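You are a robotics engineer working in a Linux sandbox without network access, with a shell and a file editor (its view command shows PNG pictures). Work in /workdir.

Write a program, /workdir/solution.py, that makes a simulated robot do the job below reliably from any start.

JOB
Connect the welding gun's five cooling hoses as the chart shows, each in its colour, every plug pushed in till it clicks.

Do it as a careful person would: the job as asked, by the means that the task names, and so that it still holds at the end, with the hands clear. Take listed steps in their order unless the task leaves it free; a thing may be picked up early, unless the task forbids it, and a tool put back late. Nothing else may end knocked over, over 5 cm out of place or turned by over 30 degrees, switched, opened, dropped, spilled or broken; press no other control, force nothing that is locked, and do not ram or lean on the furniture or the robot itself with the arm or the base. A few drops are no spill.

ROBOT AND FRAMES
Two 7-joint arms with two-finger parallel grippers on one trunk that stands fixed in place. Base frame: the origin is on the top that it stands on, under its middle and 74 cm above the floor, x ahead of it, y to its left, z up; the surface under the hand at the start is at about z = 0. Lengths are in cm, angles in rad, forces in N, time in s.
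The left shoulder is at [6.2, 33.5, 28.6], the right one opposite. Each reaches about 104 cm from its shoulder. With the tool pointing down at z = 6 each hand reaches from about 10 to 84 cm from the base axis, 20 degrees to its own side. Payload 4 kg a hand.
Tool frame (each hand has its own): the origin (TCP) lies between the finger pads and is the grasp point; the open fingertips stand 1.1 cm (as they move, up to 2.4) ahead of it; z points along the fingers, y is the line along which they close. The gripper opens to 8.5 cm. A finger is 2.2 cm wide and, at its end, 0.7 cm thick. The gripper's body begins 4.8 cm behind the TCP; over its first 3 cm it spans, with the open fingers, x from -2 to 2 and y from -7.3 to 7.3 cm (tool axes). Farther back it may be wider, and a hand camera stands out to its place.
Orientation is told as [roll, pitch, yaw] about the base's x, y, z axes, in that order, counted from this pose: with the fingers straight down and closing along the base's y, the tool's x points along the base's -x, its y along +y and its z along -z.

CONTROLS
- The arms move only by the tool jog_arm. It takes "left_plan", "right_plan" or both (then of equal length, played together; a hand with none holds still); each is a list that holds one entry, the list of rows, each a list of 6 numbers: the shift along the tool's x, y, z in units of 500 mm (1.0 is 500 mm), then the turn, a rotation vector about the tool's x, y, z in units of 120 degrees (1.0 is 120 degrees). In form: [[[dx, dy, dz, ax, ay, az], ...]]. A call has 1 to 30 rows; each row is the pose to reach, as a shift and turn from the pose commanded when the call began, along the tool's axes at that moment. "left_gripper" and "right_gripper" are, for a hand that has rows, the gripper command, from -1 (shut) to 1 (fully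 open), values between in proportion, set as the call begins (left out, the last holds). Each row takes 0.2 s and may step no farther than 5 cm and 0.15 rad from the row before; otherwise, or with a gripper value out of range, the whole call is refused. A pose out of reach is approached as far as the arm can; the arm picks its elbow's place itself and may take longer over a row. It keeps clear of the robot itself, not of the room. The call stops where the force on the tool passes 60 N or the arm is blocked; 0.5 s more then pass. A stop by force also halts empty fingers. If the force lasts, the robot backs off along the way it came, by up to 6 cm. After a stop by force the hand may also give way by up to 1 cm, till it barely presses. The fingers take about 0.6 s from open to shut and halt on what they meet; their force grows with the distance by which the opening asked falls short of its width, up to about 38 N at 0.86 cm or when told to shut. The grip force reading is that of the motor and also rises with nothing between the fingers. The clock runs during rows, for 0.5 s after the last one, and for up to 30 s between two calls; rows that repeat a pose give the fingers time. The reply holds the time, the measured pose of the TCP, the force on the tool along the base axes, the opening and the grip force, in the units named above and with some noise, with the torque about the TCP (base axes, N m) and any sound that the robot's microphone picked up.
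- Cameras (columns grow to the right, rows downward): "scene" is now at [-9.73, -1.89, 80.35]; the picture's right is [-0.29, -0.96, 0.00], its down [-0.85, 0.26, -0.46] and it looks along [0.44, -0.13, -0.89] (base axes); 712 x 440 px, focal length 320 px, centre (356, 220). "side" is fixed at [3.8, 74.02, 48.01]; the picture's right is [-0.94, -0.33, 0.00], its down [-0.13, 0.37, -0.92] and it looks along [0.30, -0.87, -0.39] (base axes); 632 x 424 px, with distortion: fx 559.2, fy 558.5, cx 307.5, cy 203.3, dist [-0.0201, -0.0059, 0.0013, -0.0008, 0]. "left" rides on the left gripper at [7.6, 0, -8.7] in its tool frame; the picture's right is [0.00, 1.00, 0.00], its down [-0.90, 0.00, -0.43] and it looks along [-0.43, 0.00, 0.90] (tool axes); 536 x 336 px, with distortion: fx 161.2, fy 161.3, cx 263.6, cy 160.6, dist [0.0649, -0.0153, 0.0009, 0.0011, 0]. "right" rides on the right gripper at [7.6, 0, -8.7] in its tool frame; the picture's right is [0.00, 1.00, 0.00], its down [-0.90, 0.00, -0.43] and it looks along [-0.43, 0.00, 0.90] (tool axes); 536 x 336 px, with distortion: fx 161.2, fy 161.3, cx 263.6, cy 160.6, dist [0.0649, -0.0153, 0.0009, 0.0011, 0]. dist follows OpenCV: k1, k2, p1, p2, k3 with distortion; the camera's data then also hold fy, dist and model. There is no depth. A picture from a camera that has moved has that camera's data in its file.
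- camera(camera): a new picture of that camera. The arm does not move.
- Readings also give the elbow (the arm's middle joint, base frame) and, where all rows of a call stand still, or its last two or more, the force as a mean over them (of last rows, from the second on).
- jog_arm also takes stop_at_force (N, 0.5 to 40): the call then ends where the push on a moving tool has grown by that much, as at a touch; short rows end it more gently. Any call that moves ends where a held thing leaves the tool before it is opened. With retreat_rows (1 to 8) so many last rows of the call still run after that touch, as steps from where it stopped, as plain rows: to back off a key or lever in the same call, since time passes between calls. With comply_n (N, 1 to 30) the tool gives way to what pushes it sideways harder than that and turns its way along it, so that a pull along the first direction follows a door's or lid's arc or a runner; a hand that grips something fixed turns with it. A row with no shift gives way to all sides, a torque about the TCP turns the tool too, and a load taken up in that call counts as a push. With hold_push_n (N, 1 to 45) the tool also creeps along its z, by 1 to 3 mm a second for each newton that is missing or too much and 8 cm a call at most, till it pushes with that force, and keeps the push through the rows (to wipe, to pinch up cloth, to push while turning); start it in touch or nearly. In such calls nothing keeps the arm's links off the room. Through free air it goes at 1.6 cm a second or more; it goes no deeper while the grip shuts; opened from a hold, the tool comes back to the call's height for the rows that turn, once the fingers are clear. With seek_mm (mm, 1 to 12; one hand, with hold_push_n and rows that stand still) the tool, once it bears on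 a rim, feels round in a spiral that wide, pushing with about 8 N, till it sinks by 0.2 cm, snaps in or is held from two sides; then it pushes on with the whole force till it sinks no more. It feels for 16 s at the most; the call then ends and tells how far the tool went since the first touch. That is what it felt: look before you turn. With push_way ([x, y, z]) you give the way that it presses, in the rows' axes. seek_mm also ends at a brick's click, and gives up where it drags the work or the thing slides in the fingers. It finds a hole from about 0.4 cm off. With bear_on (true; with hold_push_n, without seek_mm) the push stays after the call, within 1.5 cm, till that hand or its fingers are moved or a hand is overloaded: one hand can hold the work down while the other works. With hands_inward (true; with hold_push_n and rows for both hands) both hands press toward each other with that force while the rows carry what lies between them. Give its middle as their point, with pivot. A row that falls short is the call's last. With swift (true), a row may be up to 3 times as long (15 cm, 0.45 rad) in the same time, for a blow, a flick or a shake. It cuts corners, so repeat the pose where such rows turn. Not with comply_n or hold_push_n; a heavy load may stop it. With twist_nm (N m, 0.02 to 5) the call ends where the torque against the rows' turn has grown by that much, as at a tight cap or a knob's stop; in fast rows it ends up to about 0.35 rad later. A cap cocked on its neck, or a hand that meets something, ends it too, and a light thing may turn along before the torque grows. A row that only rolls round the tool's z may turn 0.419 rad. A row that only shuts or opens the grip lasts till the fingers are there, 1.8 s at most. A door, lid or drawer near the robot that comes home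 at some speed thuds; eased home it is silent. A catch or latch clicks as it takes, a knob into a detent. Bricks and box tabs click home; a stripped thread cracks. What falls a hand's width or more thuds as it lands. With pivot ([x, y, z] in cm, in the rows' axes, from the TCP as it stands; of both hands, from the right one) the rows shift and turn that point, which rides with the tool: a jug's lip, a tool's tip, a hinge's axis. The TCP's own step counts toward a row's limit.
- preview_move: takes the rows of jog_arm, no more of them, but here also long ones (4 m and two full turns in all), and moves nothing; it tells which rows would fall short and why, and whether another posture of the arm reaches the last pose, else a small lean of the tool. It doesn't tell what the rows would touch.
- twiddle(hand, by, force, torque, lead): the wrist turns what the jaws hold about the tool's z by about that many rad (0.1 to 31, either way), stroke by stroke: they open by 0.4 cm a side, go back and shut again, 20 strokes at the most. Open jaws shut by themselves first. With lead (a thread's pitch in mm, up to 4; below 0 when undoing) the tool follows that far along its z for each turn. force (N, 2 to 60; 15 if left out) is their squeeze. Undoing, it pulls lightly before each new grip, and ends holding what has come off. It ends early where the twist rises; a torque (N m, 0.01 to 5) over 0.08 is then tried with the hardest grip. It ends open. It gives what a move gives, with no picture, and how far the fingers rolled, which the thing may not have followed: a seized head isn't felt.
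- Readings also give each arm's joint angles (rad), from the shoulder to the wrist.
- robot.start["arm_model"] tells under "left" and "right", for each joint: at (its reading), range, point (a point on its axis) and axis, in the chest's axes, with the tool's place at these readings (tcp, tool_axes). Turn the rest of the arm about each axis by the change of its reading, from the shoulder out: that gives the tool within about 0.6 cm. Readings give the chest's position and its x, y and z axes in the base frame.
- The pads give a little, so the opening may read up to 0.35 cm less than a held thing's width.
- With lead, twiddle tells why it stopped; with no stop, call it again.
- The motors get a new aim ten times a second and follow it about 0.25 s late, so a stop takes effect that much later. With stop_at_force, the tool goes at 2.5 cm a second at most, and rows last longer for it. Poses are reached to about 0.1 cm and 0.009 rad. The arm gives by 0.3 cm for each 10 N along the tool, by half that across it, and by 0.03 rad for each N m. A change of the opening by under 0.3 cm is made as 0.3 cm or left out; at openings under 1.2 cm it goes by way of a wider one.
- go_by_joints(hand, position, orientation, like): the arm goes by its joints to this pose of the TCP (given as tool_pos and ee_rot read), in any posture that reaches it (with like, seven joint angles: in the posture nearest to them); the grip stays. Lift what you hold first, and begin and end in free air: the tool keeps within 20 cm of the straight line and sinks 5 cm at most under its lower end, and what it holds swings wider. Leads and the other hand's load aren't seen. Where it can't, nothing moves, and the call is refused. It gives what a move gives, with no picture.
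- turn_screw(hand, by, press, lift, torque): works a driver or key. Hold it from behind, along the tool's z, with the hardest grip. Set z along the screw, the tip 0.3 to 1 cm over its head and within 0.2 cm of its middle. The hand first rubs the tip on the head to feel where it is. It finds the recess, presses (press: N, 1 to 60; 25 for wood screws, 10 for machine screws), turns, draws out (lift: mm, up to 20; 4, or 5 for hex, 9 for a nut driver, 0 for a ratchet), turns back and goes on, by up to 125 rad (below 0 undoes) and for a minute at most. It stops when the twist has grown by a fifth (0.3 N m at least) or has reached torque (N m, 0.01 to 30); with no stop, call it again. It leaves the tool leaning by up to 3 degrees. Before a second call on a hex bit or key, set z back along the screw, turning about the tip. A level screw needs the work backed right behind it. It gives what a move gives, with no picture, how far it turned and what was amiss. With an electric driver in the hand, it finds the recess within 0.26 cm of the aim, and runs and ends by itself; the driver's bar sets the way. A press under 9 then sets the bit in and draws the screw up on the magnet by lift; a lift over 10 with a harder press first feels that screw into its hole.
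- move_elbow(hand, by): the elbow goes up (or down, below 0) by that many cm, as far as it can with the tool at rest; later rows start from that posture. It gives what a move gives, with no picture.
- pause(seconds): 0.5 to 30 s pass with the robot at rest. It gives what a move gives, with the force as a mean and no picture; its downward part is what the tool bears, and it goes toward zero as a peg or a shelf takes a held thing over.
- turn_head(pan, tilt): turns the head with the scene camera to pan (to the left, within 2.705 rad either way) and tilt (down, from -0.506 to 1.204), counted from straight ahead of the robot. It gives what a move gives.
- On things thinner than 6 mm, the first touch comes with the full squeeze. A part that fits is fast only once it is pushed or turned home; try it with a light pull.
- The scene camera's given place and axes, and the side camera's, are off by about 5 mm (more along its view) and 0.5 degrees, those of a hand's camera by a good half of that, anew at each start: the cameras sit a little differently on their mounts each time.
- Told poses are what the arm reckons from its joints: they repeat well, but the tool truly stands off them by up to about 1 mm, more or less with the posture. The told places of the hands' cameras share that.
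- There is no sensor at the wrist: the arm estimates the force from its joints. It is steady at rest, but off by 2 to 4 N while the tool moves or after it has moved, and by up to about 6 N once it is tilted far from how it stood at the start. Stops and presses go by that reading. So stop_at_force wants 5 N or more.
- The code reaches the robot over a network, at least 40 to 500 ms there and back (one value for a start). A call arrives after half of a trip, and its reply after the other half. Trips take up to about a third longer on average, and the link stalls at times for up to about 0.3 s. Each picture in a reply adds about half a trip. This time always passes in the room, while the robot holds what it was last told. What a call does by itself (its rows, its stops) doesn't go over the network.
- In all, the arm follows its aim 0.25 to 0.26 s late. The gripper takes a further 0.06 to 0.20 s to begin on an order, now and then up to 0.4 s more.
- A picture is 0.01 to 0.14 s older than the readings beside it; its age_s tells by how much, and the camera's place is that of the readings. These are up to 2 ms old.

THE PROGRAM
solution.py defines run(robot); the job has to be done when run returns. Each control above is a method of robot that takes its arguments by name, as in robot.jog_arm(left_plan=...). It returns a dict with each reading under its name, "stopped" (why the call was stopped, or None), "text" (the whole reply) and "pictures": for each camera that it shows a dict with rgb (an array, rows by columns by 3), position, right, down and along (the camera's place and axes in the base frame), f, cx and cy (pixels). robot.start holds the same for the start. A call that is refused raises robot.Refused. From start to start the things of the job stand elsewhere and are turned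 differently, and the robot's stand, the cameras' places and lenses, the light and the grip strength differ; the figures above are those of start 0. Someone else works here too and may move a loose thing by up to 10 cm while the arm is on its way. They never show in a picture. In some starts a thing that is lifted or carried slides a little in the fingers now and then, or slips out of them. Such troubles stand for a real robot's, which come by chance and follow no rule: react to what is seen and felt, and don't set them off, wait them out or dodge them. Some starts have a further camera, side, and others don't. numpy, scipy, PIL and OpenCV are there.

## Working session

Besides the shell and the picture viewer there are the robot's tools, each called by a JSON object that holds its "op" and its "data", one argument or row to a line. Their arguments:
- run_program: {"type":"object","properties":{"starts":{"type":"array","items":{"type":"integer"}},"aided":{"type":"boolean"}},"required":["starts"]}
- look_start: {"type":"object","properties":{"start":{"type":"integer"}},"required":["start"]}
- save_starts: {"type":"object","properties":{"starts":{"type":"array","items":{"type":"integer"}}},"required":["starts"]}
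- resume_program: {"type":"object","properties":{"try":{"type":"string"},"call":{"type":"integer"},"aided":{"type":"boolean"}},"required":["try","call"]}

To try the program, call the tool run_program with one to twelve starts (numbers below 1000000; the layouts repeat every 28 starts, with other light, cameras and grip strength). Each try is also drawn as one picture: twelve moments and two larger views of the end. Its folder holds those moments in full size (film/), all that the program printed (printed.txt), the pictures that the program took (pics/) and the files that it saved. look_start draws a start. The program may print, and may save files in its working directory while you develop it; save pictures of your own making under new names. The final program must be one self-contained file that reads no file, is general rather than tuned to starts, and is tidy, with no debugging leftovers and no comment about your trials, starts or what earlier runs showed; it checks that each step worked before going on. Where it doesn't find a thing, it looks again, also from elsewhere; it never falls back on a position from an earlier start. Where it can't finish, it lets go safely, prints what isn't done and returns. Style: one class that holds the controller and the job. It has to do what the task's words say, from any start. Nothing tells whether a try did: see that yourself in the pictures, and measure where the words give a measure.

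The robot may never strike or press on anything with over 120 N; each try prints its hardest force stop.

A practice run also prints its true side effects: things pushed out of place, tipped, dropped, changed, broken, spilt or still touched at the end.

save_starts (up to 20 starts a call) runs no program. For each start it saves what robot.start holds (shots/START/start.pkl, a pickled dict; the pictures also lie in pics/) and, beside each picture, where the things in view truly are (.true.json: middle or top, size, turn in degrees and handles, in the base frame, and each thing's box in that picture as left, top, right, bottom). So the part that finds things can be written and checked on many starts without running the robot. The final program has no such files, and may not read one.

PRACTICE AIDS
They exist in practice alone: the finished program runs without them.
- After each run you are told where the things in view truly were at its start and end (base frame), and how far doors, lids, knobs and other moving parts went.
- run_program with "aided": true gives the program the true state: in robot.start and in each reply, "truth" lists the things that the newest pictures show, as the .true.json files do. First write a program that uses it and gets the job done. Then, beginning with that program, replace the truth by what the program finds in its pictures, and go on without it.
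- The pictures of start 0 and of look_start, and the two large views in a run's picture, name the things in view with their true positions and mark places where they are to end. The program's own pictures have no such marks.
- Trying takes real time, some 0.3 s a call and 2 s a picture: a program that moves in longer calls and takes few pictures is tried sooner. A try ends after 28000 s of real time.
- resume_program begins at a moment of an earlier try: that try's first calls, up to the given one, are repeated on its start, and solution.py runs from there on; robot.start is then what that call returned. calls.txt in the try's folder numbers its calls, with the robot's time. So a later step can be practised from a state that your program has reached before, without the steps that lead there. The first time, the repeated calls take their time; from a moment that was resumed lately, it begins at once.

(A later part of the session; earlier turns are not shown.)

```bash
cd /workdir; cat src/60_act.py; cat dev1.py
```

```text
    # ----------------------------------------------------------------- actions

    def approach(self, plan, goal):
        """Brings the open fingers over what they are to take."""
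        over = self.backed(plan.stance, HOVER)
        self.make_room(plan.hand, [plan.stance, over, goal])
        if not self.travel(plan.hand, over, plan.gap):
            raise Trouble(f"the {plan.hand} hand did not get over the plug")

    def aim_again(self, plan):
        """Looks at the plug from close by and plans the grip anew."""
        if plan.plug.port:
            return plan
        view = self.look(plan.hand)
        plug = self.fit_plug([view], plan.plug, step=0.15, firm=(0.3, 0.3, 12, 0.3, 30))
        if plug.score < min(0.6, plan.plug.score - 0.2) or np.linalg.norm(plug.at - plan.plug.at) > 0.8:
            raise Trouble("the plug is not where it was seen")
        plan.plug.at, plan.plug.axis = plug.at, plug.axis
        again = self.plan_connection(plan.plug, plan.port, [plan.hand])
        if again.cost > plan.cost + 6:
            raise Trouble("there is no room for the fingers")
        return again

    def grasp(self, plan):
        """Comes down, shuts the fingers and lifts a little."""
        hand, plug = plan.hand, plan.plug
        self.move(hand, [self.backed(plan.stance, distance) for distance in (HOVER - 1, 2.0)], step=2.0)
        self.glide(hand, [plan.stance], step=0.7, stop_at_force=8)
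        stance = self.stance(hand)
        if np.linalg.norm(stance[:3] - plan.stance[:3]) > 0.35:
            raise Trouble("something is in the way of the fingers")
        self.set_gap(hand, 0)
        self.check_hold(hand, plan.width)
        self.held = SimpleNamespace(hand=hand, stance=stance, plug=plug, port=plan.port)
        self.clicked.discard(plug.port)
        if plug.port:
            self.move(hand, [stance - np.r_[2.5 * plug.axis, 0, 0, 0]], step=0.4)
        self.move(hand, [self.stance(hand) + [0, 0, 2.5, 0, 0, 0]], step=1.3)
        self.check_hold(hand, plan.width)

    def check_hold(self, hand, width):
        if not -0.3 < self.gap(hand) - width < 0.15:
            raise Trouble("the fingers do not hold what they should")

    def release(self, hand):
        """Opens the fingers and draws them back."""
        self.held = None
        if self.gap(hand) < READY_GAP - 0.2:
            self.set_gap(hand, READY_GAP)
        back = self.backed(self.stance(hand), 5.0)
        if back[2] < TRAVEL_HEIGHT + 4:
            self.glide(hand, self.eased(hand, [back, np.r_[back[:2], max(back[2], TRAVEL_HEIGHT), back[3:]]]), 3.0)

    def carry(self, goal):
        """Takes the held plug to a stance, over the loose hoses and round the front of the loops."""
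        hand, plug = self.held.hand, self.held.plug
        here = self.stance(hand)
        (start, first, _), (end, last, _) = self.to_gun(np.array([here[:3], goal[:3]]))
        crossing = any(min(first, last) < PORTS[name][0] < max(first, last) for name in self.seated if name != plug.port)
        front = -19.0 if crossing else -8.0
        way = []
        for depth, side, share in ((min(start, -8.0), first, 0.1), (min(start, front), first, 0.3),
                                   (min(end, front), last, 1.0)):
            turns = here[3:] + share * (goal[3:] - here[3:])
            at = self.from_gun([depth, side, max(CARRY_HEIGHT, goal[2])])
            if plug.mate and plug.mate.port:
                excess = max(self.strain(plug, at, self.direction(turns[0], 0)), 0)
                at -= 1.1 * excess * self.unit((at - self.at_port(plug.mate.port, 5)) * [1, 1, 0])
            way.append(np.r_[at, turns])
        self.move(hand, self.eased(hand, way + [goal]), step=3.0)

    def put_down(self, spot):
        """Lifts what is held till the plug is off the bench, and lays it down."""
        hand = self.held.hand
        here = self.stance(hand)
        lift = min(3 + 0.45 * np.linalg.norm(self.held.stance[:3] - self.held.plug.at), 9)
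        way = [np.r_[here[:2], max(here[2], self.held.stance[2] + lift), here[3:]]]
        way += [spot + [0, 0, height, 0, 0, 0] for height in (lift, 2.0)]
        self.move(hand, self.eased(hand, way), step=2.0)
        self.glide(hand, [spot], step=0.7, stop_at_force=8)
        self.used_spots = np.vstack([self.used_spots, spot[:2]])
        self.release(hand)

    def measure_grip(self, name, grip):
        """How the plug sits in the fingers now, as the other hand's camera sees it."""
        hand, colour = self.held.hand, self.held.plug.colour
        tcp, axes = self.pose(hand)
        busy = [self.stance(hand), self.port_stance(name, grip, self.stance(hand)[5], 0)]
        views = []
        for slope in (0.75, 0.5):
            stance = self.watching(hand, tcp + axes @ grip.middle, slope, busy)
            if stance is not None and self.glide(OTHER[hand], self.eased(OTHER[hand], [stance])):
                views.append(self.look(OTHER[hand]))
        self.check_hold(hand, 2 * SLEEVE_RADIUS)
        if not views:
            return grip
        forward, down, lean = np.reshape(np.meshgrid(*np.linspace(-1, 1, 9) * [[1.0], [0.7], [0.55]]), (3, -1))
        at = tcp + (grip.middle + np.column_stack([forward, 0 * down, down])) @ axes.T
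        axis = self.direction(0, grip.lean + lean) @ axes.T
        best = (self.plug_score(views, colour, at, axis) - 0.1 * (forward ** 2 + down ** 2 + lean ** 2)).argmax()
        plug = self.fit_plug(views, self.plug(colour, at[best], axis[best]), 0.12, (0.3, 60, 0.3, 200, 1), axes)
        return self.grip_of(self.stance(hand), plug) if plug.score > 0.4 else grip

    def nudge(self, hand, shift, turn=np.zeros(3)):
        """A slow small move from the pose last commanded, given in the base frame.  Tells what was heard."""
        count = int(np.linalg.norm(shift) / 0.3) + 1
        row = (np.array([shift, turn]) @ self.pose(hand)[1]).ravel()
        return self.jog(hand, np.outer(np.arange(1, count + 1) / count, row)).get("heard") or ""

    def push(self, name, grip):
        """Pushes the plug into the port.  Tells whether it went in; if not, it is drawn back."""
        hand = self.held.hand
        inward = self.direction(self.gun[2], 0)
        rest, straight = self.force(hand), self.pose(hand)[1]
        gone, turned, load = np.zeros((3, 3))
        heard = ""
        for step, stuck in ((1.5, 1.45), (1.0, 1.05), *[(0.4, 1.0)] * 6):
            shift = step * inward + 0.03 * (load - (load @ inward) * inward)
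            turn = Rotation.from_matrix(straight @ self.pose(hand)[1].T).as_rotvec()
            heard += self.nudge(hand, shift, turn)
            gone, turned, load = gone + shift, turned + turn, self.force(hand) - rest
            tcp, axes = self.pose(hand)
            short = (self.at_port(name, 0) - tcp - axes @ grip.middle) @ inward
            if "snap" in heard or short > stuck or load @ inward < -32 or self.now["stopped"]:
                break
        if "snap" not in heard and short > 0.8:
            self.nudge(hand, -gone, -turned)
            return False
        for _ in range(2):
            heard += self.nudge(hand, 0.035 * (self.force(hand) - rest), -turned / 2)
        if "snap" in heard and "pop" not in heard:
            self.clicked.add(name)
        return True

    def insert(self, name, grip, probes):
        """Feels for the way into a port.  Tells whether the plug is in."""
        hand = self.held.hand
        roll, cost = self.port_roll(hand, name, grip)
        if cost == np.inf or grip.middle[2] > FINGERTIP + 0.3:
            raise Trouble("the plug has slid too far in the fingers")
        self.move(hand, [self.port_stance(name, grip, roll, 3.8)], step=2.0)
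        for side, up, lean in probes:
            tip = grip.middle + NIPPLE_TIP * self.direction(0, grip.lean)
            guess = SimpleNamespace(middle=tip - NIPPLE_TIP * self.direction(0, grip.lean + lean), lean=grip.lean + lean)
            aim = self.port_stance(name, guess, roll, 2.2) + [0, side, up, 0, 0, 0]
            for _ in range(2):
                self.move(hand, [aim], step=0.8)
            self.check_hold(hand, 2 * SLEEVE_RADIUS)
            if self.push(name, guess):
                return True
        self.move(hand, [self.port_stance(name, grip, roll, 3.8)], step=0.8)
        return False

    def connect(self, plan):
        hand, name = plan.hand, plan.port
        self.approach(plan, self.port_stance(name, self.grip_of(plan.stance, plan.plug), 0, 4))
        plan = self.aim_again(plan)
        self.grasp(plan)
        grip = self.grip_of(self.held.stance, plan.plug)
        stage = self.port_stance(name, grip, self.port_roll(hand, name, grip)[0], 8)
        stage[2] = CARRY_HEIGHT
        self.carry(stage)
        for probes in (PROBES[:5], PROBES):
            grip = self.measure_grip(name, grip)
            if self.insert(name, grip, probes):
                self.release(hand)
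                return
            self.move(hand, self.eased(hand, [stage]), step=2.0)
        self.bad_ports.append((hand, name))
        raise Trouble("the plug did not enter")

    def shift(self, plan):
        self.approach(plan, plan.spot)
        self.grasp(plan)
        self.put_down(plan.spot)

    def let_go(self, hand):
        """After a trouble: lays down what the hand still holds, and opens it."""
        try:
            if self.held and self.gap(hand) > 0.4:
                spot = self.plan_spot(hand, self.held.stance, self.held.plug, self.held.port)[0]
                self.make_room(hand, [self.stance(hand), spot])
                if np.linalg.norm(self.stance(hand)[:3] - spot[:3]) > 8:
                    self.carry(spot + [0, 0, CARRY_HEIGHT, 0, 0, 0])
                self.put_down(spot)
        except Trouble as trouble:
            print(trouble)
        self.release(hand)

    def attempt(self, plan):
        self.tries.append(plan.port)
        try:
            self.connect(plan) if plan.spot is None else self.shift(plan)
        except Trouble as trouble:
            print(f"Port {plan.port}: {trouble}.")
            if not self.held:
                self.bad_spots = np.vstack([self.bad_spots, plan.stance[:2]])
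            self.let_go(plan.hand)

    def missing(self):
        """The connections that the last survey does not show as made."""
        return [f"{left}-{right}" for _, left, right in CHART
                if not {left, right} <= self.clicked or self.seated[left].mate is not self.seated[right]]

    def work(self):
        """Looks and acts, round after round, till all is connected or nothing more can be done."""
        self.find_gun()
        self.measure_gun()
        self.survey(again=False)
        idle = 0
        while self.missing() and idle < 4 and len(self.tries) < ROUNDS:
            plan = self.next_plan()
            idle = 0 if plan else idle + 1
            if plan:
                self.attempt(plan)
            self.survey(again=not plan)

    def run(self):
        try:
            self.work()
        except (Trouble, self.robot.Refused) as trouble:
            print(f"Stopped: {trouble}.")
            if self.held:
                self.let_go(self.held.hand)
        for hand in sorted(HANDS, key=lambda hand: -SIDE[hand] * self.stance(hand)[1]):
            self.park(hand, 32)
        missing = self.missing()
        print("Not done: " + ", ".join(missing) if missing else "All five hoses are connected and have clicked.")

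import pickle, time
np.set_printoptions(precision=2,suppress=True,linewidth=200)
def L(*a): print(*a,file=LOG)
def things(v): return (v.truth['things'] if isinstance(v.truth,dict) else v.truth) if getattr(v,'truth',None) else []
def true_plugs(views):
    H={}
    for v in views:
        for t in things(v): H[(t['name'],tuple(np.round(t['centre'],0)))]=t
    T=list(H.values()); plugs=[]
    for t in T:
        if 'hose plug' in t['name']:
            col=t['name'].split()[0]; c=np.array(t['centre'])
            if any(np.linalg.norm(p.centre-c)<0.5 for p in plugs): continue
            ks=[(abs(np.linalg.norm(np.array(k)-c)-2.4),i,np.array(k)) for i,h in enumerate(T) if h['name']==col+' cooling hose' for k in h['corners']]
            if not ks: continue
            best=min(ks,key=lambda x:x[0]); a=c-best[2]; a/=np.linalg.norm(a)
            plugs.append(SimpleNamespace(colour=col,centre=c,at=c-0.4*a,axis=a,hose=best[1]))
    return plugs
class Dev(HoseJob):
    npic=0; nsurvey=0; tag=''
    def jog(self, h, rows, gap=None, **o):
        r=super().jog(h,rows,gap,**o)
        extra=[l[:160] for l in r['text'].split('\n') if not l.startswith(('left_','right_','chest','head','time_s','left joints','right joints'))]
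        L(f"  {r['time_s']:.1f} {h[0]} n={len(rows)} st",np.round(self.stance(h),2).tolist(),'F',r[h+'_wrist_force'],'gap',r[h+'_finger_gap'],'q',np.round(r[h+'_joint angles'],1).tolist(),o or '',*extra)
        if np.linalg.norm(r[OTHER[h]+'_wrist_force'])>9 and not self.held: L('OTHER FORCE',r[OTHER[h]+'_wrist_force'])
        return r
    def glide(self,h,way,*a,**o):
        ok=super().glide(h,way,*a,**o)
        if not ok: L('GLIDE FAILED',h,np.round(way[-1],2).tolist(),self.now['stopped'])
        return ok
    def unwind(self,hand):
        L('UNWIND',hand); super().unwind(hand); L(self.now['text'][:600])
    def look(self,camera):
        orig=self.robot.camera; box={}
        def cam(camera):
            box['r']=orig(camera=camera); return box['r']
        real=self.robot
        self.robot=SimpleNamespace(camera=cam)
        try: v=super().look(camera)
        finally: self.robot=real
        v.truth=box['r'].get('truth'); v.time=self.now['time_s']; v.n=self.npic; self.npic+=1
        d={k:x for k,x in vars(v).items() if k not in('rgb','free')}; d['gun']=self.gun; d['tag']=self.tag; d['clicked']=set(self.clicked)
        d['now']={k:x for k,x in self.now.items() if k.startswith(('left_','right_'))}; d['grey']=dict(self.grey)
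        if camera in HANDS: d['gap']=self.gap(camera)
        d['rgb']=cv2.imencode('.png',v.rgb.astype(np.uint8))[1]
        pickle.dump(d,open(f'view{v.n:03d}.pkl','wb')); self.lastview=v
        return v
    def survey(self,again):
        self.tag=f'survey{self.nsurvey}'; self.nsurvey+=1
        super().survey(again); T=true_plugs(self.views); out=[]
        for p in self.plugs:
            p.true=min((t for t in T if t.colour==p.colour),key=lambda t:np.linalg.norm(t.at-p.at),default=None)
        for p in self.plugs:
            e=np.linalg.norm(p.true.at-p.at) if p.true else 0
            flag=('!%.1f'%e if e>0.45 else '')+('' if p.mate else '!lone')+('!pair' if p.mate and p.true and p.true.hose!=p.mate.true.hose else '')
            out.append((p.port+('' if p.port in self.clicked else '(%.2f)'%p.short) if p.port else '%s%.2f%s'%(p.colour[0],p.score,self.to_gun(p.at).round(1).tolist()))+flag)
        out+=['!MISS %s%s'%(t.colour[0],self.to_gun(t.at).round(1).tolist()) for t in T if not any(p.true is t for p in self.plugs)]
        L(f"== {self.tag} t={self.now['time_s']:.0f} view{self.views[0].n}",*out); LOG.flush()
    def attempt(self,plan):
        self.tag=('connect' if plan.spot is None else 'shift')+plan.port
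        L('PLAN',self.tag,plan.hand,self.to_gun(plan.stance[:3]),plan.stance[3:],'cost %.1f'%plan.cost,plan.gap,plan.width,'' if plan.spot is None else ('spot',self.to_gun(plan.spot[:3]),plan.spot[3:]))
        super().attempt(plan)
    def let_go(self,hand):
        import sys; L('TROUBLE',sys.exc_info()[1]); self.look(hand); super().let_go(hand)
    def aim_again(self,plan):
        at=plan.plug.at; a=super().aim_again(plan); T=true_plugs([self.lastview])
        t=min(T,key=lambda t:np.linalg.norm(t.at-at),default=None)
        L('aim view',self.lastview.n,'moved',a.plug.at-at,'err',a.plug.at-t.at if t else '','cost %.1f'%a.cost); return a
    def measure_grip(self,name,grip):
        hand=self.held.hand; v=self.look(hand); g=super().measure_grip(name,grip); T=true_plugs([v,self.lastview])
        t=min(T,key=lambda t:np.linalg.norm(t.at-v.tcp),default=None); tg=self.grip_of(self.stance(hand),t) if t else g
        L('grip view',v.n,'prior',grip.middle[::2],'%.3f'%grip.lean,'seen',g.middle[::2],'%.3f'%g.lean,'true',tg.middle[::2],'%.3f'%tg.lean,'tip y %.2f'%((t.at+3*t.axis-v.tcp)@v.tool[:,1] if t else 0),'SAME' if g is grip else ''); return g
    def push(self,name,grip):
        ok=super().push(name,grip); L('push',name,ok,name in self.clicked); return ok
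ROUNDS=22
LOG=open('log.txt','w')
def run(robot):
    try: Dev(robot).run()
    finally: LOG.flush()
```

```bash
cd /workdir; cat src/40_hoses.py
```

```text
    # --------------------------------------------------------- hoses and plugs

    def support(self, views, points, unseen=0.0):
        """From 0 to 1 for each colour: how well the pictures agree on a hose at each point."""
        total, seen = 0, 0
        for view in views:
            hues = self.hues_at(view, points)
            covered = np.minimum(hues[..., :3].sum(-1, keepdims=True), 1)
            total, seen = total + 0.45 * hues[..., :3] + 0.55 * covered, seen + hues[..., 3:]
        return (total + unseen * np.maximum(2 - seen, 0)) / np.maximum(seen, 2)

    def cloud(self, views, points, least):
        """Those of the points that lie in a hose, and its colour's number at each."""
        misses = np.zeros(len(points))
        for view in views:
            hues = self.hues_at(view, points)
            misses += np.maximum(hues[:, 3] - 2 * hues[:, :3].sum(1), 0)
            points, misses = points[misses < 2.3], misses[misses < 2.3]
        support = self.support(views, points)
        solid = (support.max(1) > least) & (self.gun_distance(points) > 0.7)
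        return points[solid], support[solid].argmax(1)

    def bench_grid(self, step, heights):
        grid = np.stack(np.meshgrid(np.arange(-self.gun[0] - 4, 8, step), np.arange(-74, 17, step), heights), -1)
        return self.from_gun(grid.reshape(-1, 3)).astype(np.float32)

    def plug_misfit(self, view, colour, at, axis, along, across):
        """How the picture differs from plugs at these poses, at spots along and across each one."""
        ray = at - view.origin
        distance = np.linalg.norm(ray, axis=-1, keepdims=True)
        cos = (ray * axis).sum(-1, keepdims=True) / distance
        sin = np.sqrt(np.maximum(1 - cos ** 2, 0.01))
        side = np.cross(ray, axis) / (distance * sin)
        blur = 0.5 * distance / view.focal[0]
        cover = {}
        for part, (low, high, radius) in PLUG_PARTS.items():
            bulge = np.sqrt(np.maximum(radius ** 2 - across ** 2, 0)) * np.abs(cos) / sin
            inside = np.minimum(along - low, high - along) + bulge
            cover[part] = expit((radius - np.abs(across)) / blur) * expit(inside * sin / blur)
        nipple, sleeve, ferrule, hose = cover.values()
        own = np.where(cos < 0, (sleeve + (1 - sleeve) * (1 - ferrule) * hose) * (1 - nipple),
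                       hose + (1 - hose) * (1 - ferrule) * sleeve)
        brass = np.where(cos < 0, nipple, nipple * (1 - sleeve))
        spots = at[..., None, :] + along[:, None] * axis[..., None, :] + across[:, None] * side[..., None, :]
        hues = self.hues_at(view, spots)
        seen, mine, yellow = hues[..., 3], hues[..., COLOURS.index(colour)], hues[..., COLOURS.index("yellow")]
        if colour == "yellow":
            shown, wanted = np.stack([mine, 0 * mine]), np.stack([np.minimum(own + 0.85 * brass, 1), 0 * mine])
        else:
            shown, wanted = np.stack([mine, yellow * (along > 1) * (np.abs(across) < 0.75)]), np.stack([own, 0.85 * brass])
        foreign = np.clip(hues[..., :3].sum(-1) - shown.sum(0), 0, 1)
        weight = seen * sin * (1 - 0.8 * foreign)
        return (shown - wanted * seen) * weight, wanted * weight

    def plug_score(self, views, colour, at, axis, step=0.3, front=3.9):
        """From 1 down: how well the pictures show plugs at these poses, as far forward as front."""
        along, across = np.meshgrid(np.arange(-3.5, front, 1.3 * step), np.arange(-1.2, 1.21, step))
        wrong, mass = 0, 0
        for view in views:
            misfit, wanted = self.plug_misfit(view, colour, at, axis, along.ravel(), across.ravel())
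            wrong += (np.where(misfit > 0, 0.6, 1) * misfit ** 2).sum((0, -1))
            mass += (wanted ** 2).sum((0, -1))
        return 1 - wrong / (mass + 1e-6) - np.exp(-mass * step ** 2 / 0.4)

    @staticmethod
    def plug(colour, at, axis, score=0.0):
        return SimpleNamespace(colour=colour, at=at, axis=axis, score=score, port=None, mate=None, course=None)

    def fit_plug(self, views, guess, step=0.3, firm=(0.3, 0.3, 0.3, 0.3, 2.0), frame=np.eye(3)):
        """The plug that fits best near a guess; firm holds its x, y, z, yaw and pitch in that frame."""
        along, across = np.meshgrid(np.arange(-2.9, 3.7, step), np.arange(-1.2, 1.21, step))
        pointing = guess.axis @ frame
        start = np.r_[guess.at @ frame, self.heading(pointing), np.arcsin(pointing[2])]

        def poses(states):
            return states[..., :3] @ frame.T, self.direction(states[..., 3], states[..., 4]) @ frame.T

        def misfit(states):
            at, axis = poses(states)
            parts = [self.plug_misfit(view, guess.colour, at, axis, along.ravel(), across.ravel())[0]
                     for view in views]
            aloft = at[:, 2:] - SLEEVE_RADIUS - 0.7 * np.abs(axis[:, 2:])
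            resting = 5 * np.where(aloft < 0, aloft, np.tanh(aloft))
            return np.hstack([*np.concatenate(parts) * step / 0.3, (states - start) * firm, resting])

        state, nudges = start.copy(), np.diag([0.08, 0.08, 0.08, 0.04, 0.04])
        for _ in range(14):
            errors = misfit(state + np.vstack([np.zeros(5), nudges, -nudges]))
            slopes = (errors[1:6] - errors[6:]) / 2
            change = np.linalg.solve(slopes @ slopes.T + 0.02 * np.eye(5), -slopes @ errors[0])
            state += np.clip(change, -4, 4) @ nudges
            if np.abs(change).max() < 0.05:
                break
        return self.plug(guess.colour, *poses(state), self.plug_score(views, guess.colour, *poses(state)))

    def plug_in_port(self, name):
        """The plug that the survey shows in a port, or None."""
        shorts = np.arange(-0.3, 1.7, 0.05)
        at, axis = np.broadcast_arrays(self.at_port(name, shorts), self.direction(self.gun[2], 0))
        scores = self.plug_score(self.views, PORT_COLOUR[name], at, axis, 0.2, front=0.2)
        best = scores.argmax()
        if scores[best] < 0.5:
            return None
        plug = self.plug(PORT_COLOUR[name], at[best], axis[best], 1.0)
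        plug.port, plug.short = name, shorts[best]
        return plug

    def loose_plugs(self, points, colour, most, least):
        """The plugs that the survey shows among a colour's points: thick places at which their shape fits."""
        number = COLOURS.index(colour)
        ring = self.direction(np.arange(8) * np.pi / 4, 0)
        inner, outer = (self.support(self.views, points[:, None] + radius * ring)[..., number]
                        for radius in (0.55, 1.5))
        thick = inner.mean(1) + np.minimum(inner, np.roll(inner, 4, 1)).min(1) - np.median(outer, 1)
        thick += self.support(self.views, points)[:, number] - 0.03 * points[:, 2]
        seeds = np.zeros((0, 3))
        for point in points[np.argsort(-thick)[:1500]]:
            if len(seeds) < 20 * (most + 1) and (np.abs(seeds - point).max(1) > 0.7).all():
                seeds = np.vstack([seeds, point])
        axes = self.direction(np.arange(20) * np.pi / 10, 0)
        scores = self.plug_score(self.views, colour, *np.broadcast_arrays(seeds[:, None], axes), 0.6)
        guesses = [self.plug(colour, seed, axes[row.argmax()], row.max()) for seed, row in zip(seeds, scores)]
        fits = [self.fit_plug(self.views, guess) for guess in self.distinct(guesses, 1.0)[:3 * most + 3]]
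        fits = [plug for plug in fits if plug.score > least and self.gun_distance(plug.at) > 0.6]
        return self.distinct(fits, 1.3, list(self.seated.values()))[:most + 2]

    @staticmethod
    def distinct(plugs, apart, known=()):
        """The best of each group of plugs that stand for the same one; low ones are likelier."""
        kept = list(known)
        for plug in sorted(plugs, key=lambda plug: 0.02 * plug.at[2] - plug.score):
            if all(np.linalg.norm((plug.at - other.at) * [1, 1, 0.5]) > apart for other in kept):
                kept.append(plug)
        return kept[len(known):]

    def courses(self, plug):
        """The likeliest courses of the hose from a plug to just short of its middle, and their costs."""
        number = COLOURS.index(plug.colour)
        count = int(HOSE_LENGTH[plug.colour] / 3)
        step = HOSE_LENGTH[plug.colour] / (2 * count + 1)
        turns = np.array(list(itertools.product((0, -0.14, 0.14, -0.3, 0.3, -0.55, 0.55),
                                                (0, -0.2, 0.2, -0.45, 0.45))))
        paths = (plug.at + FERRULE_END * plug.axis)[None, None]
        heading = np.array([[self.heading(-plug.axis), -np.arcsin(plug.axis[2])]])
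        cost = np.zeros(1)
        for _ in range(count):
            heading = (heading[:, None] + turns).reshape(-1, 2)
            parent = np.repeat(np.arange(len(paths)), len(turns))
            stride = step * self.direction(*heading.T)
            ends = paths[parent, -1] + stride
            shown = self.support(self.views, np.stack([ends, ends - stride / 2]), unseen=0.5)[..., number]
            cost = (cost[:, None] + BEND_COST * (turns ** 2).sum(1)).ravel() + 2 * ((1 - shown) ** 2).sum(0)
            cost += 8 * np.maximum(HOSE_RADIUS - ends[:, 2], 0) ** 2 + 0.01 * ends[:, 2]
            best = self.varied(cost, ends, heading[:, 0])
            paths, heading, cost = np.hstack([paths[parent[best]], ends[best, None]]), heading[best], cost[best]
        return SimpleNamespace(paths=paths, cost=cost, step=step)

    @staticmethod
    def varied(cost, ends, yaw):
        """The cheap courses to go on with, without too many that end at the same place."""
        order = np.argsort(cost)
        fine = np.floor(np.column_stack([ends / 0.45, yaw / 0.35])) @ [1e9, 1e6, 1e3, 1]
        order = order[np.sort(np.unique(fine[order], return_index=True)[1])]
        coarse = np.floor(ends[order, :2] / 2.0) @ [1e3, 1]
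        grouped = np.argsort(coarse, kind="stable")
        rank = np.arange(len(order)) - np.searchsorted(coarse[grouped], coarse[grouped])
        return order[grouped][np.argsort(cost[order[grouped]] + 1.2 * rank)[:300]]

    def join(self, one, other):
        """The cost of the best hose made of the half courses from two plugs, and those two halves."""
        gap = other.paths[None, :, -1] - one.paths[:, None, -1]
        span = np.linalg.norm(gap, axis=-1) + 1e-6
        out, back = (self.unit(half.paths[:, -1] - half.paths[:, -2]) for half in (one, other))
        bends = 2 * (2 - (gap * (out[:, None] - back)).sum(-1) / span)
        cost = one.cost[:, None] + other.cost + BEND_COST * bends + ((span - one.step) / 0.5) ** 2
        first, second = np.unravel_index(cost.argmin(), cost.shape)
        middle = (one.paths[first, -1] + other.paths[second, -1]) / 2
        return cost.min(), (np.vstack([one.paths[first], middle]), np.vstack([other.paths[second], middle]))

    def pair_up(self, ends, count):
        """Makes that many hoses of one colour's plugs and gives back the plugs that are real."""
        halves = [self.courses(plug) for plug in ends]
        complete = [{left, right} for _, left, right in CHART]
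        trust = 40 if sum(bool(plug.port) for plug in ends) > 2 else 8
        gains, routes = {}, {}
        for pair in itertools.combinations(range(len(ends)), 2):
            cost, routes[pair] = self.join(*(halves[end] for end in pair))
            gains[pair] = 50 - cost + sum(10 if ends[end].port else 30 * (ends[end].score - 1) for end in pair)
            gains[pair] += trust * ({ends[end].port for end in pair} in complete)
        choices = [pairs for size in range(count + 1) for pairs in itertools.combinations(gains, size)
                   if len(set(sum(pairs, ()))) == 2 * size]
        for plug, half in zip(ends, halves):
            plug.course = half.paths[half.cost.argmin()]
        for pair in max(choices, key=lambda pairs: sum(gains[pair] for pair in pairs)):
            one, other = (ends[end] for end in pair)
            one.mate, other.mate = other, one
            one.course, other.course = routes[pair]
        kept = [plug for plug in ends if plug.mate or plug.port]
        lone = [plug for plug in ends if not (plug.mate or plug.port) and plug.score > 0.8]
        return (kept + lone)[:2 * count]

    def outline(self, plug):
        """A plug and its half of the hose as balls: x, y, z, radius."""
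        along = np.array([2.6, 1.9, 1.0, 0.5, 0.0, -0.5, -1.0, -1.8])
        radii = np.where(np.abs(along) < SLEEVE_HALF, SLEEVE_RADIUS, HOSE_RADIUS)
        marks = np.arange(len(plug.course))
        hose = [np.interp(np.arange(0, marks[-1], 0.34), marks, values) for values in plug.course.T]
        return np.vstack([np.column_stack([plug.at + along[:, None] * plug.axis, radii]),
                          np.column_stack([*hose, np.full_like(hose[0], HOSE_RADIUS)])])

    def read_survey(self, least):
        """Finds the plugs, the hoses and all that is in the fingers' way in the survey's pictures."""
        self.seated = {name: plug for name in PORTS if (plug := self.plug_in_port(name))}
        self.clicked &= {name for name, plug in self.seated.items() if plug.short < 0.35}
        points, colours = self.cloud(self.views, self.bench_grid(0.4, np.arange(0.8, 11.5, 0.4)), 0.6)
        self.plugs = []
        for number, colour in enumerate(COLOURS):
            count = list(PORT_COLOUR.values()).count(colour)
            ends = [plug for plug in self.seated.values() if plug.colour == colour]
            if len(ends) < count and (colours == number).any():
                ends += self.loose_plugs(points[colours == number], colour, count - len(ends), least)
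            self.plugs += self.pair_up(ends, count // 2)
        lying = self.cloud(self.views, self.bench_grid(0.25, HOSE_RADIUS), 0.8)[0]
        for balls in map(self.outline, self.plugs):
            lying = lying[(cdist(lying[:, :2], balls[:, :2]) - balls[:, 3]).min(1) > 0.35]
        self.untraced = np.column_stack([lying, np.full(len(lying), 0.2)])

    def choose_outlooks(self):
        """For each hand, stances whose pictures together fix a hose well, wherever and however it lies."""
        points = np.vstack([self.bench_grid(6.0, (1.0, 6.0)), *[self.at_port(name, np.arange(2)) for name in PORTS]])
        points = points[self.room_distance(points) > 0]
        options = {}
        for hand in HANDS:
            x, y, z, yaw, lean, roll = self.chance.uniform((18, -8, 28, -0.3, -0.2, -0.2),
                                                           (self.gun[0] - 2, 40, 35, 1.7, 0.35, 0.2), (900, 6)).T
            cameras = np.column_stack([x, self.gun[1] - 24 + SIDE[hand] * y, z])
            stances = self.looking_from(cameras, np.column_stack([SIDE[hand] * yaw, lean, roll]))
            wrists = self.arm_to(hand, stances) + self.shoulder[hand]
            usable = (self.reach_margin(hand, stances) > 3) & (self.clearance(stances) > 3)
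            stances = stances[usable & (wrists[:, 0] > WRIST_LINE) & (stances[:, 2] > TRAVEL_HEIGHT)]
            rays, seen = self.sight(stances, points)
            across = self.unit(np.cross(rays[:, :, None], np.eye(3)[:2]))
            across *= (seen / np.linalg.norm(rays, axis=-1))[..., None, None]
            options[hand] = stances, across[..., None] * across[..., None, :]
        known, outlooks = np.eye(3) / 4000, {hand: [] for hand in HANDS}
        for hand in HANDS * SURVEY_PICTURES:
            stances, gains = options[hand]
            best = (np.linalg.det(known + gains) ** -0.5 @ [1, 2]).sum(1).argmin()
            known = known + gains[best]
            outlooks[hand].append(stances[best])
        return outlooks

    def survey(self, again):
        """Looks the bench over; again adds pictures from other places to those of the last survey."""
        if again or not self.outlooks:
            self.outlooks = self.choose_outlooks()
        self.views = self.views[-2 * SURVEY_PICTURES:] if again else []
        for hand in sorted(HANDS, key=lambda hand: SIDE[hand] * (self.stance(hand)[1] - self.gun[1] + 22)):
            self.views += self.look_from(hand, self.outlooks[hand])
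        self.read_survey(0.55 if again else 0.7)
```

```bash
cd /workdir; cat src/20_camera.py src/30_gun.py; cat rep.py off.py cache.py t_plan.py; cat lg.sh fails.sh; cat cache.log; ps aux | grep python | head
```

```text
    # ----------------------------------------------------------------- cameras

    def look(self, camera):
        """A new picture, with its camera's place corrected as far as that is known."""
        picture = self.robot.camera(camera=camera)["pictures"][camera]
        view = SimpleNamespace(
            camera=camera, rgb=np.asarray(picture["rgb"], np.float32),
            told_origin=np.array(picture["position"], float),
            told_axes=np.array([picture[key] for key in ("right", "down", "along")], float).T,
            focal=np.array([picture["f"], picture.get("fy", picture["f"])]),
            centre=np.array([picture["cx"], picture["cy"]]),
            dist=np.array(picture.get("dist", np.zeros(5)), float))
        view.free = np.ones(view.rgb.shape[:2], np.float32)
        self.place(view, np.zeros(6))
        if camera in HANDS:
            view.tcp, view.tool = self.pose(camera)
            self.hide_fingers(view, self.gap(camera) / 2)
            self.place(view, self.mount[camera])
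            self.hide_hand(view, OTHER[camera])
        return view

    @staticmethod
    def place(view, error):
        view.axes = view.told_axes @ Rotation.from_rotvec(error[:3]).as_matrix()
        view.origin = view.told_origin + view.told_axes @ error[3:]

    def hide_fingers(self, view, half_gap):
        side = np.array([(1.2, half_gap + 1.3, 3.1), (1.7, half_gap + 1.7, -0.2),
                         (1.7, half_gap + 3.6, -1.3), (1.9, 7.6, -5.8)])
        outline = np.vstack([side[::-1] * [1, -1, 1], side])
        corners = self.project(view, view.tcp + outline @ view.tool.T)
        cv2.fillPoly(view.free, [np.vstack([corners, [[9000, 9000], [-9000, 9000]]]).astype(np.int32)], 0)

    def hide_hand(self, view, hand):
        """Leaves out what the other hand covers in a picture."""
        tcp, axes = self.pose(hand)
        half = self.gap(hand) / 2
        parts = [((-5, -5, -36), (5, 5, -8.5)), ((-6.5, -5.5, -18), (10.5, 5.5, -8))]
        for side in (1, -1):
            parts += [((-1.25, side * half, -1.5), (1.25, side * (half + 0.85), FINGERTIP + 0.15)),
                      ((-1.5, 0, -3.5), (1.5, side * (half + 3.0), -1.6)),
                      ((-2.2, 0, -8.5), (2.2, side * 7.3, -3.5))]
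        for low, high in parts:
            self.blank(view, view.free, tcp + self.corners(low, high) @ axes.T)

    @staticmethod
    def corners(low, high):
        return np.array(list(itertools.product(*zip(low, high))), float)

    def blank(self, view, image, corners):
        """Zeroes the outline of a convex thing."""
        corners = corners[(corners - view.origin) @ view.axes[:, 2] > 1]
        if len(corners) > 2:
            pixels = np.int32(np.clip(self.project(view, corners), -2000, 2000) * 8)
            cv2.fillConvexPoly(image, cv2.convexHull(pixels), 0, shift=3)

    @staticmethod
    def project(view, points):
        """Pixels of points; what the lens cannot see falls far outside the picture."""
        local = (points - view.origin) @ view.axes
        depth = np.maximum(local[..., 2], 1e-3)
        x, y = np.clip(local[..., 0] / depth, -50, 50), np.clip(local[..., 1] / depth, -50, 50)
        k1, k2, p1, p2, k3 = view.dist
        square = np.minimum(x * x + y * y, 4.5)
        scale = 1 + square * (k1 + square * (k2 + square * k3))
        bent = np.stack([x * scale + 2 * p1 * x * y + p2 * (square + 2 * x * x),
                         y * scale + 2 * p2 * x * y + p1 * (square + 2 * y * y)], -1)
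        return bent * view.focal + view.centre

    @staticmethod
    def sample(image, pixels):
        """The values of an image at any array of pixels, zero outside it."""
        flat = pixels.reshape(-1, 2).astype(np.float32)
        count = len(flat)
        padded = np.zeros((count // 1024 + 1, 1024, 2), np.float32)
        padded.reshape(-1, 2)[:count] = flat
        values = cv2.remap(image, padded, None, cv2.INTER_LINEAR)
        return values.reshape(-1, *image.shape[2:])[:count].reshape(pixels.shape[:-1] + image.shape[2:])

    def chroma(self, view):
        """Log ratios of red and of blue to green, with the grey table as zero."""
        light = np.log(view.rgb + 6)
        ratios = light[..., [0, 2]] - light[..., [1]]
        if view.camera not in self.grey:
            table = np.stack(np.meshgrid(np.arange(8.0, 40), np.arange(-55.0, 15), 0.0), -1).reshape(-1, 3)
            pixels = self.project(view, table)
            seen = self.sample(view.free, pixels) > 0.99
            if seen.sum() < 300:
                return ratios
            self.grey[view.camera] = np.median(self.sample(ratios, pixels[seen]), axis=0)
        return ratios - self.grey[view.camera]

    @staticmethod
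    def likeness(ratios, hue, full):
        """From 0 to 1: how much each pixel has this hue; that share of its strength counts in full."""
        along, across = ratios @ np.float32(hue), ratios @ np.float32([-hue[1], hue[0]])
        strength = np.clip(along / np.float32(full * np.dot(hue, hue)), 0, 1)
        return strength * np.exp(-(np.arctan2(across, along) / 0.4) ** 4)

    def hues_at(self, view, points):
        """How red, blue and yellow the points look, and whether they are in sight at all."""
        if not hasattr(view, "hues"):
            ratios = cv2.GaussianBlur(self.chroma(view), (0, 0), 0.5)
            layers = [self.likeness(ratios, hue, 0.9) * view.free for hue in HUES.values()]
            self.blank(view, layers[COLOURS.index("yellow")], self.from_gun(self.corners(*GUN_BLOCKS[0][:2])))
            view.hues = np.dstack(layers + [view.free])
        return self.sample(view.hues, self.project(view, points))
    # --------------------------------------------------------------------- gun

    def from_gun(self, points, gun=None):
        """Points of the gun's frame in the base frame; gun is its x, y and yaw."""
        x, y, yaw = np.moveaxis(self.gun if gun is None else gun, -1, 0)
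        u, v, z = np.moveaxis(np.asarray(points, float), -1, 0)
        cos, sin = np.cos(yaw), np.sin(yaw)
        return np.stack(np.broadcast_arrays(x + cos * u - sin * v, y + sin * u + cos * v, z), -1)

    def to_gun(self, points):
        return (points - [*self.gun[:2], 0]) @ Rotation.from_rotvec([0, 0, self.gun[2]]).as_matrix()

    def at_port(self, name, short):
        """Where the middle of a plug is on the axis of a port, that much short of its seat."""
        return self.from_gun(np.stack(np.broadcast_arrays(-SLEEVE_HALF - short, *PORTS[name]), -1))

    def match_blocks(self, views, near, span):
        """The pose at which the gun's brass, green and copper blocks fit the pictures, and how well."""
        maps = []
        for view in views:
            ratios = cv2.GaussianBlur(self.chroma(view), (0, 0), 0.7)
            for low, high, colour in GUN_BLOCKS:
                like = self.likeness(ratios, colour, 0.6) * view.free
                edges = ((low[0] + 0.3, high[2]), (high[0] - 0.3, high[2]), (low[0], low[2] + 0.4))
                points = [(u, v, z) for v in np.linspace(low[1] + 0.3, high[1] - 0.3, 6) for u, z in edges]
                maps.append((view, like, np.array(points)))
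        best = np.array(near, float)
        for reach, step in ((span, (1.5, 1.5, 0.05)), ((2, 2, 0.06), (0.25, 0.25, 0.01))):
            steps = [np.arange(-a, a + b / 2, b) for a, b in zip(reach, step)]
            poses = best + np.stack(np.meshgrid(*steps), -1).reshape(-1, 1, 3)
            score = np.mean([self.sample(like, self.project(view, self.from_gun(points, poses))).mean(1)
                             for view, like, points in maps], axis=0)
            best = poses[score.argmax(), 0]
        return best, score.max()

    def find_gun(self):
        for head in (None, (-0.25, 0.95), (0.35, 0.95), (-0.8, 0.95)):
            if head:
                for hand in HANDS:
                    self.park(hand, 55)
                self.now = self.robot.turn_head(pan=head[0], tilt=head[1])
            gun, score = self.match_blocks([self.look("scene")], (50, 10, 0), (24, 42, 0.3))
            if score > 0.5:
                self.gun = gun
                return
        raise Trouble("the welding gun was not found")

    def find_labels(self, view, slack):
        """Pixels of the white port labels that lie within slack of where they are expected."""
        cell = 0.07
        v, z = np.meshgrid(np.arange(8, -52, -cell), np.arange(18, -1, -cell))
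        pixels = self.project(view, self.from_gun(np.stack([np.full_like(v, LABEL_FROM_PORT[0]), v, z], -1)))
        white = self.sample(np.ascontiguousarray(view.rgb[..., 2]), pixels)
        seen = cv2.erode(self.sample(view.free, pixels), np.ones((37, 41))) > 0.99
        across, up = np.abs(np.meshgrid(np.arange(-19, 20) * cell, np.arange(-17, 18) * cell))
        plate = cv2.GaussianBlur(np.float32((across < 1.04) & (up < 0.9)), (0, 0), 2)
        round_letter = np.float32((across > 0.58) | (up > 0.74))
        match = cv2.matchTemplate(white, plate, cv2.TM_CCOEFF_NORMED, mask=round_letter)
        match = np.pad(np.nan_to_num(match, nan=0, posinf=0, neginf=0), ((17, 17), (19, 19))) * seen
        cells = {name: np.int32([(18 - height - LABEL_FROM_PORT[2]) / cell, (8 - side) / cell])
                 for name, (side, height) in PORTS.items()}

        def window(image, middle, half):
            return image[middle[0] - half:middle[0] + half + 1, middle[1] - half:middle[1] + half + 1]

        half = int(slack / cell)
        loose = cv2.GaussianBlur(cv2.dilate(np.clip(match, 0, 1) ** 4, np.ones((7, 7))), (0, 0), 3)
        total = sum(window(loose, middle, half) for middle in cells.values())
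        shift = np.array(np.unravel_index(total.argmax(), total.shape)) - half
        found = {}
        for name, middle in cells.items():
            near = window(match, middle + shift, 8)
            peak = middle + shift - 8 + np.unravel_index(near.argmax(), near.shape)
            top = window(match, peak, 1)
            if top.min() > 0.7 and top[1, 1] == top.max():
                lines = (top[1], top[:, 1])
                fine = [(a - c) / (2 * (a - 2 * b + c) - 1e-9) for a, b, c in lines]
                found[name] = self.sample(pixels.astype(np.float32), peak[::-1] + np.array(fine))
        return found

    def fit_gun(self, views):
        """Finds the gun's pose and how each camera sits on its hand, from the labels."""
        def misfit(state):
            parts = [state[3:] / np.tile([0.006] * 3 + [0.3] * 3, 2), (state[:3] - self.gun) / [5, 5, 0.2]]
            for view in views:
                self.place(view, state[3:].reshape(2, 6)[HANDS.index(view.camera)])
                for name, pixel in view.labels.items():
                    label = self.from_gun(np.add([0.0, *PORTS[name]], LABEL_FROM_PORT), state[:3])
                    parts.append((self.project(view, label) - pixel) / 0.3)
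            return np.concatenate(parts)

        for slack in (2.0, 0.5):
            for view in views:
                view.labels = self.find_labels(view, slack)
            fit = least_squares(misfit, np.r_[self.gun, self.mount["left"], self.mount["right"]], loss="soft_l1")
            errors = np.abs(misfit(fit.x)[15:])
            self.gun, self.mount = fit.x[:3], dict(zip(HANDS, fit.x[3:].reshape(2, 6)))
        counts = [sum(len(view.labels) for view in views if view.camera == hand) for hand in HANDS]
        return min(counts) >= 8 and np.median(errors) < 1.5

    def measure_gun(self):
        """Shows the labels to both hand cameras from several sides."""
        views = []
        for back in (16, 21, 12):
            for hand in HANDS:
                side, height, yaw, lean = np.transpose(OUTLOOKS[hand])
                cameras = self.from_gun(np.column_stack([0 * side - min(back, self.gun[0] - 20), side, height]))
                turns = np.column_stack([self.gun[2] + yaw, lean, 0 * lean])
                views += self.look_from(hand, self.looking_from(cameras, turns))
            self.gun = self.match_blocks(views, self.gun, (4.5, 3, 0.05))[0]
            if self.fit_gun(views):
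                return
        raise Trouble("the gun's ports could not be measured")

    def look_from(self, hand, stances):
        """Pictures by a hand's camera from these stances, taken in the order of the shortest way."""
        self.make_room(hand, stances)
        ways = [np.vstack([self.stance(hand), *order]) for order in itertools.permutations(stances)]
        way = min(ways, key=lambda way: np.abs(np.diff(way, axis=0) * [1, 1, 1, 30, 30, 30]).max(1).sum())
        views = []
        for stance in way[1:]:
            self.reach(hand, stance)
            views.append(self.look(hand))
        return views
def rep(p,a,b):
    p='src/'+p; s=open(p).read(); assert s.count(a)==1,(p,a,s.count(a)); open(p,'w').write(s.replace(a,b))
def between(p,a,b,new):
    p='src/'+p; s=open(p).read(); i=s.index(a); j=s.index(b,i) if b else len(s); open(p,'w').write(s[:i]+new+s[j:])
import glob,sys
from lv import *
src=''.join(open(f).read() for f in sorted(glob.glob('src/*.py')))
G={}; exec(compile(src,'all','exec'),G); globals().update({k:v for k,v in G.items() if not k.startswith('__')})
import pickle
np.set_printoptions(precision=2,suppress=True,linewidth=200)
class FakeRobot: start=pickle.load(open('shots/0/start.pkl','rb'))
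def job(): return HoseJob(FakeRobot())
def prep(J,v):
    v.free=np.ones(v.rgb.shape[:2],np.float32)
    if getattr(v,'grey',None): J.grey.update(v.grey)
    if v.camera in HANDS:
        o,a=v.origin,v.axes; J.place(v,np.zeros(6)); J.hide_fingers(v,v.gap/2); v.origin,v.axes=o,a
        if hasattr(v,'now'): J.now.update(v.now); J.hide_hand(v,OTHER[v.camera])
    return v
def true_plugs(views):
    H={}
    for v in views:
        for t in v.things: H[(t['name'],tuple(np.round(t['centre'],0)))]=t
    T=list(H.values()); plugs=[]
    for t in T:
        if 'hose plug' in t['name']:
            col=t['name'].split()[0]; c=np.array(t['centre'])
            if any(np.linalg.norm(p.centre-c)<0.5 for p in plugs): continue
            ks=[(abs(np.linalg.norm(np.array(k)-c)-2.4),i,np.array(k)) for i,h in enumerate(T) if h['name']==col+' cooling hose' for k in h['corners']]
            if not ks: continue
            best=min(ks,key=lambda x:x[0])
            a=c-best[2]; a/=np.linalg.norm(a)
            plugs.append(SimpleNamespace(colour=col,centre=c,at=c-0.4*a,axis=a,hose=best[1],res=best[0],t=t))
    return plugs
def surveys(run):
    S={}
    for v in views(run):
        if v.tag.startswith('survey'): S.setdefault(v.tag,[]).append(v)
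    return S
def load(J,V):
    J.gun=V[0].gun; J.views=[prep(J,v) for v in V]; J.clicked=set(getattr(V[0],'clicked',PORTS)); J.read_survey(0.7)
def report(J):
    T=true_plugs(J.views); out=[]
    for p in J.plugs: p.true=min((t for t in T if t.colour==p.colour),key=lambda t:np.linalg.norm(t.at-p.at),default=None)
    for p in J.plugs:
        e=np.linalg.norm(p.true.at-p.at) if p.true else 0
        flag=('!%.1f%s'%(e,J.to_gun(p.at).round(1)) if e>0.45 else '')+('' if p.mate else '!lone')+('!pair' if p.mate and p.true and p.true.hose!=p.mate.true.hose else '')
        out.append((p.port+('' if p.port in J.clicked else '(%.2f)'%p.short) if p.port else '%s%.2f'%(p.colour[0],p.score))+flag)
    return ' '.join(out+['!MISS %s%s'%(t.colour[0],J.to_gun(t.at).round(1)) for t in T if not any(p.true is t for p in J.plugs)])
def top(J,plan=None,S=10):
    im=np.full((S*48,S*90,3),60,np.uint8); col={'red':(0,0,255),'blue':(255,120,0),'yellow':(0,220,220)}
    px=lambda p:tuple(np.int32((np.array([18,6])-J.to_gun(np.asarray(p)[:3])[[1,0]])*S).tolist())
    for lo,hi,*_ in GUN_BLOCKS: cv2.rectangle(im,px(J.from_gun(lo)),px(J.from_gun(hi)),(120,120,120),-1)
    for b in J.untraced: cv2.circle(im,px(b),2,(170,170,170),-1)
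    B=[(b,p.colour) for p in J.plugs for b in J.outline(p)]
    for b,c in sorted(B,key=lambda x:x[0][2]): cv2.circle(im,px(b),int(b[3]*S*0.8),tuple(np.clip(np.array(col[c])*0.7+min(b[2],9)*16,0,255).tolist()),-1)
    for t in true_plugs(J.views): cv2.line(im,px(t.at),px(t.at+3*t.axis),(255,255,255),1)
    if plan:
        for st,c in ((plan.stance,(0,255,0)),(plan.spot,(255,0,255))):
            if st is None: continue
            tcp,ax=J.pose_of(st)
            for s in(1,-1): cv2.polylines(im,[np.array([px(tcp+ax@[x,s*y,2.4]) for x,y in np.array(((-1.1,0),(1.1,0),(1.1,.7),(-1.1,.7)))+[0,plan.gap/2]])],True,c,1)
        if plan.spot is not None:
            laid,turns=J.layings(plan.plug); k=np.linalg.norm(J.free_end(plan.plug)[:-1]-plan.stance[:3],axis=1).argmin()
            b=(np.linalg.norm(laid[:,k,:2]-plan.spot[:2],axis=1)+9*abs(turns[:,k]+plan.stance[3]-plan.spot[3])).argmin(); cv2.polylines(im,[np.array([px(p) for p in laid[b]])],False,(255,0,255),1)
        cv2.putText(im,'%s %s %.1f'%(plan.port,plan.hand,plan.cost),(5,S*47),0,0.6,(0,255,0),1)
    return im
from off import *
import os
os.makedirs('cache',exist_ok=True)
for run in sys.argv[1:]:
    out={}
    for tag,V in surveys(run).items():
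        J=job(); load(J,V); T=true_plugs(J.views)
        out[tag]=dict(gun=J.gun,plugs=J.plugs,seated=J.seated,clicked=J.clicked,untraced=J.untraced,true=T,report=report(J),n=V[0].n)
        for v in V:
            for k in ('hues','free','rgb'): vars(v).pop(k,None)
    pickle.dump(out,open(f'cache/{run}.pkl','wb'))
from off import *
import time
ims=[]
for run in sys.argv[1:]:
    only=None
    if ':' in run: run,only=run.split(':'); only=only.split(',')
    for tag,V in surveys(run).items():
        if only and tag[6:] not in only: continue
        J=job(); t0=time.time(); load(J,V); t1=time.time(); plan=J.next_plan()
        print(run,tag,'%.1f %.1f'%(t1-t0,time.time()-t1),report(J),'|',plan and (plan.port,plan.hand,'shift' if plan.spot is not None else '',plan.stance[2:],plan.gap,plan.width,round(float(plan.cost),1)))
        im=top(J,plan); cv2.putText(im,run+tag,(300,470),0,0.6,(255,255,255),1); ims.append(im)
ims=ims[:6]
if len(ims)%2: ims.append(0*ims[0])
cv2.imwrite('v/a.png',np.vstack([np.hstack(ims[i:i+2]) for i in range(0,len(ims),2)]))
# compact log: lg.sh RUN [from] [to]
grep -v '^  ' runs/$1/log.txt | grep -v '^aim\|^grip' | sed 's/array//g; s/  */ /g; s/\[ /[/g; s/stopped in row.*: the force on the tool changed.*/TOUCH/' | awk '/^== survey/{o=$2" "$3" "$4; for(i=5;i<=NF;i++){ t=$i; while (t ~ /\[/ && t !~ /\]/) {i++; t=t $i}; if (t ~ /!/ || t ~ /^[A-K]/ || prev=="!MISS") o=o" "t; prev=t}; print o; next} {print}' | cut -c1-${W:-170}
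for f in "$@"; do echo "## $f"; awk '/^PLAN/{p=$0} /^GLIDE FAILED|^OTHER/{print substr(p,1,70); print prev; print $0} {prev=$0}' runs/$f/log.txt | sed 's/hand out of reach, approached as far as the arm can//; s/ F \[[^]]*\] gap [0-9.]*//' | cut -c1-220; done
agent     3975  0.0  0.1   5260  4168 ?        S    06:47   0:00 sh -c for s in 6 9 10 12 2 5 7 8 11 13 1 4; do python3 cache.py 012_start$s; done
agent     4537  0.0  0.0   4320  2688 ?        S    06:59   0:00 grep python
```

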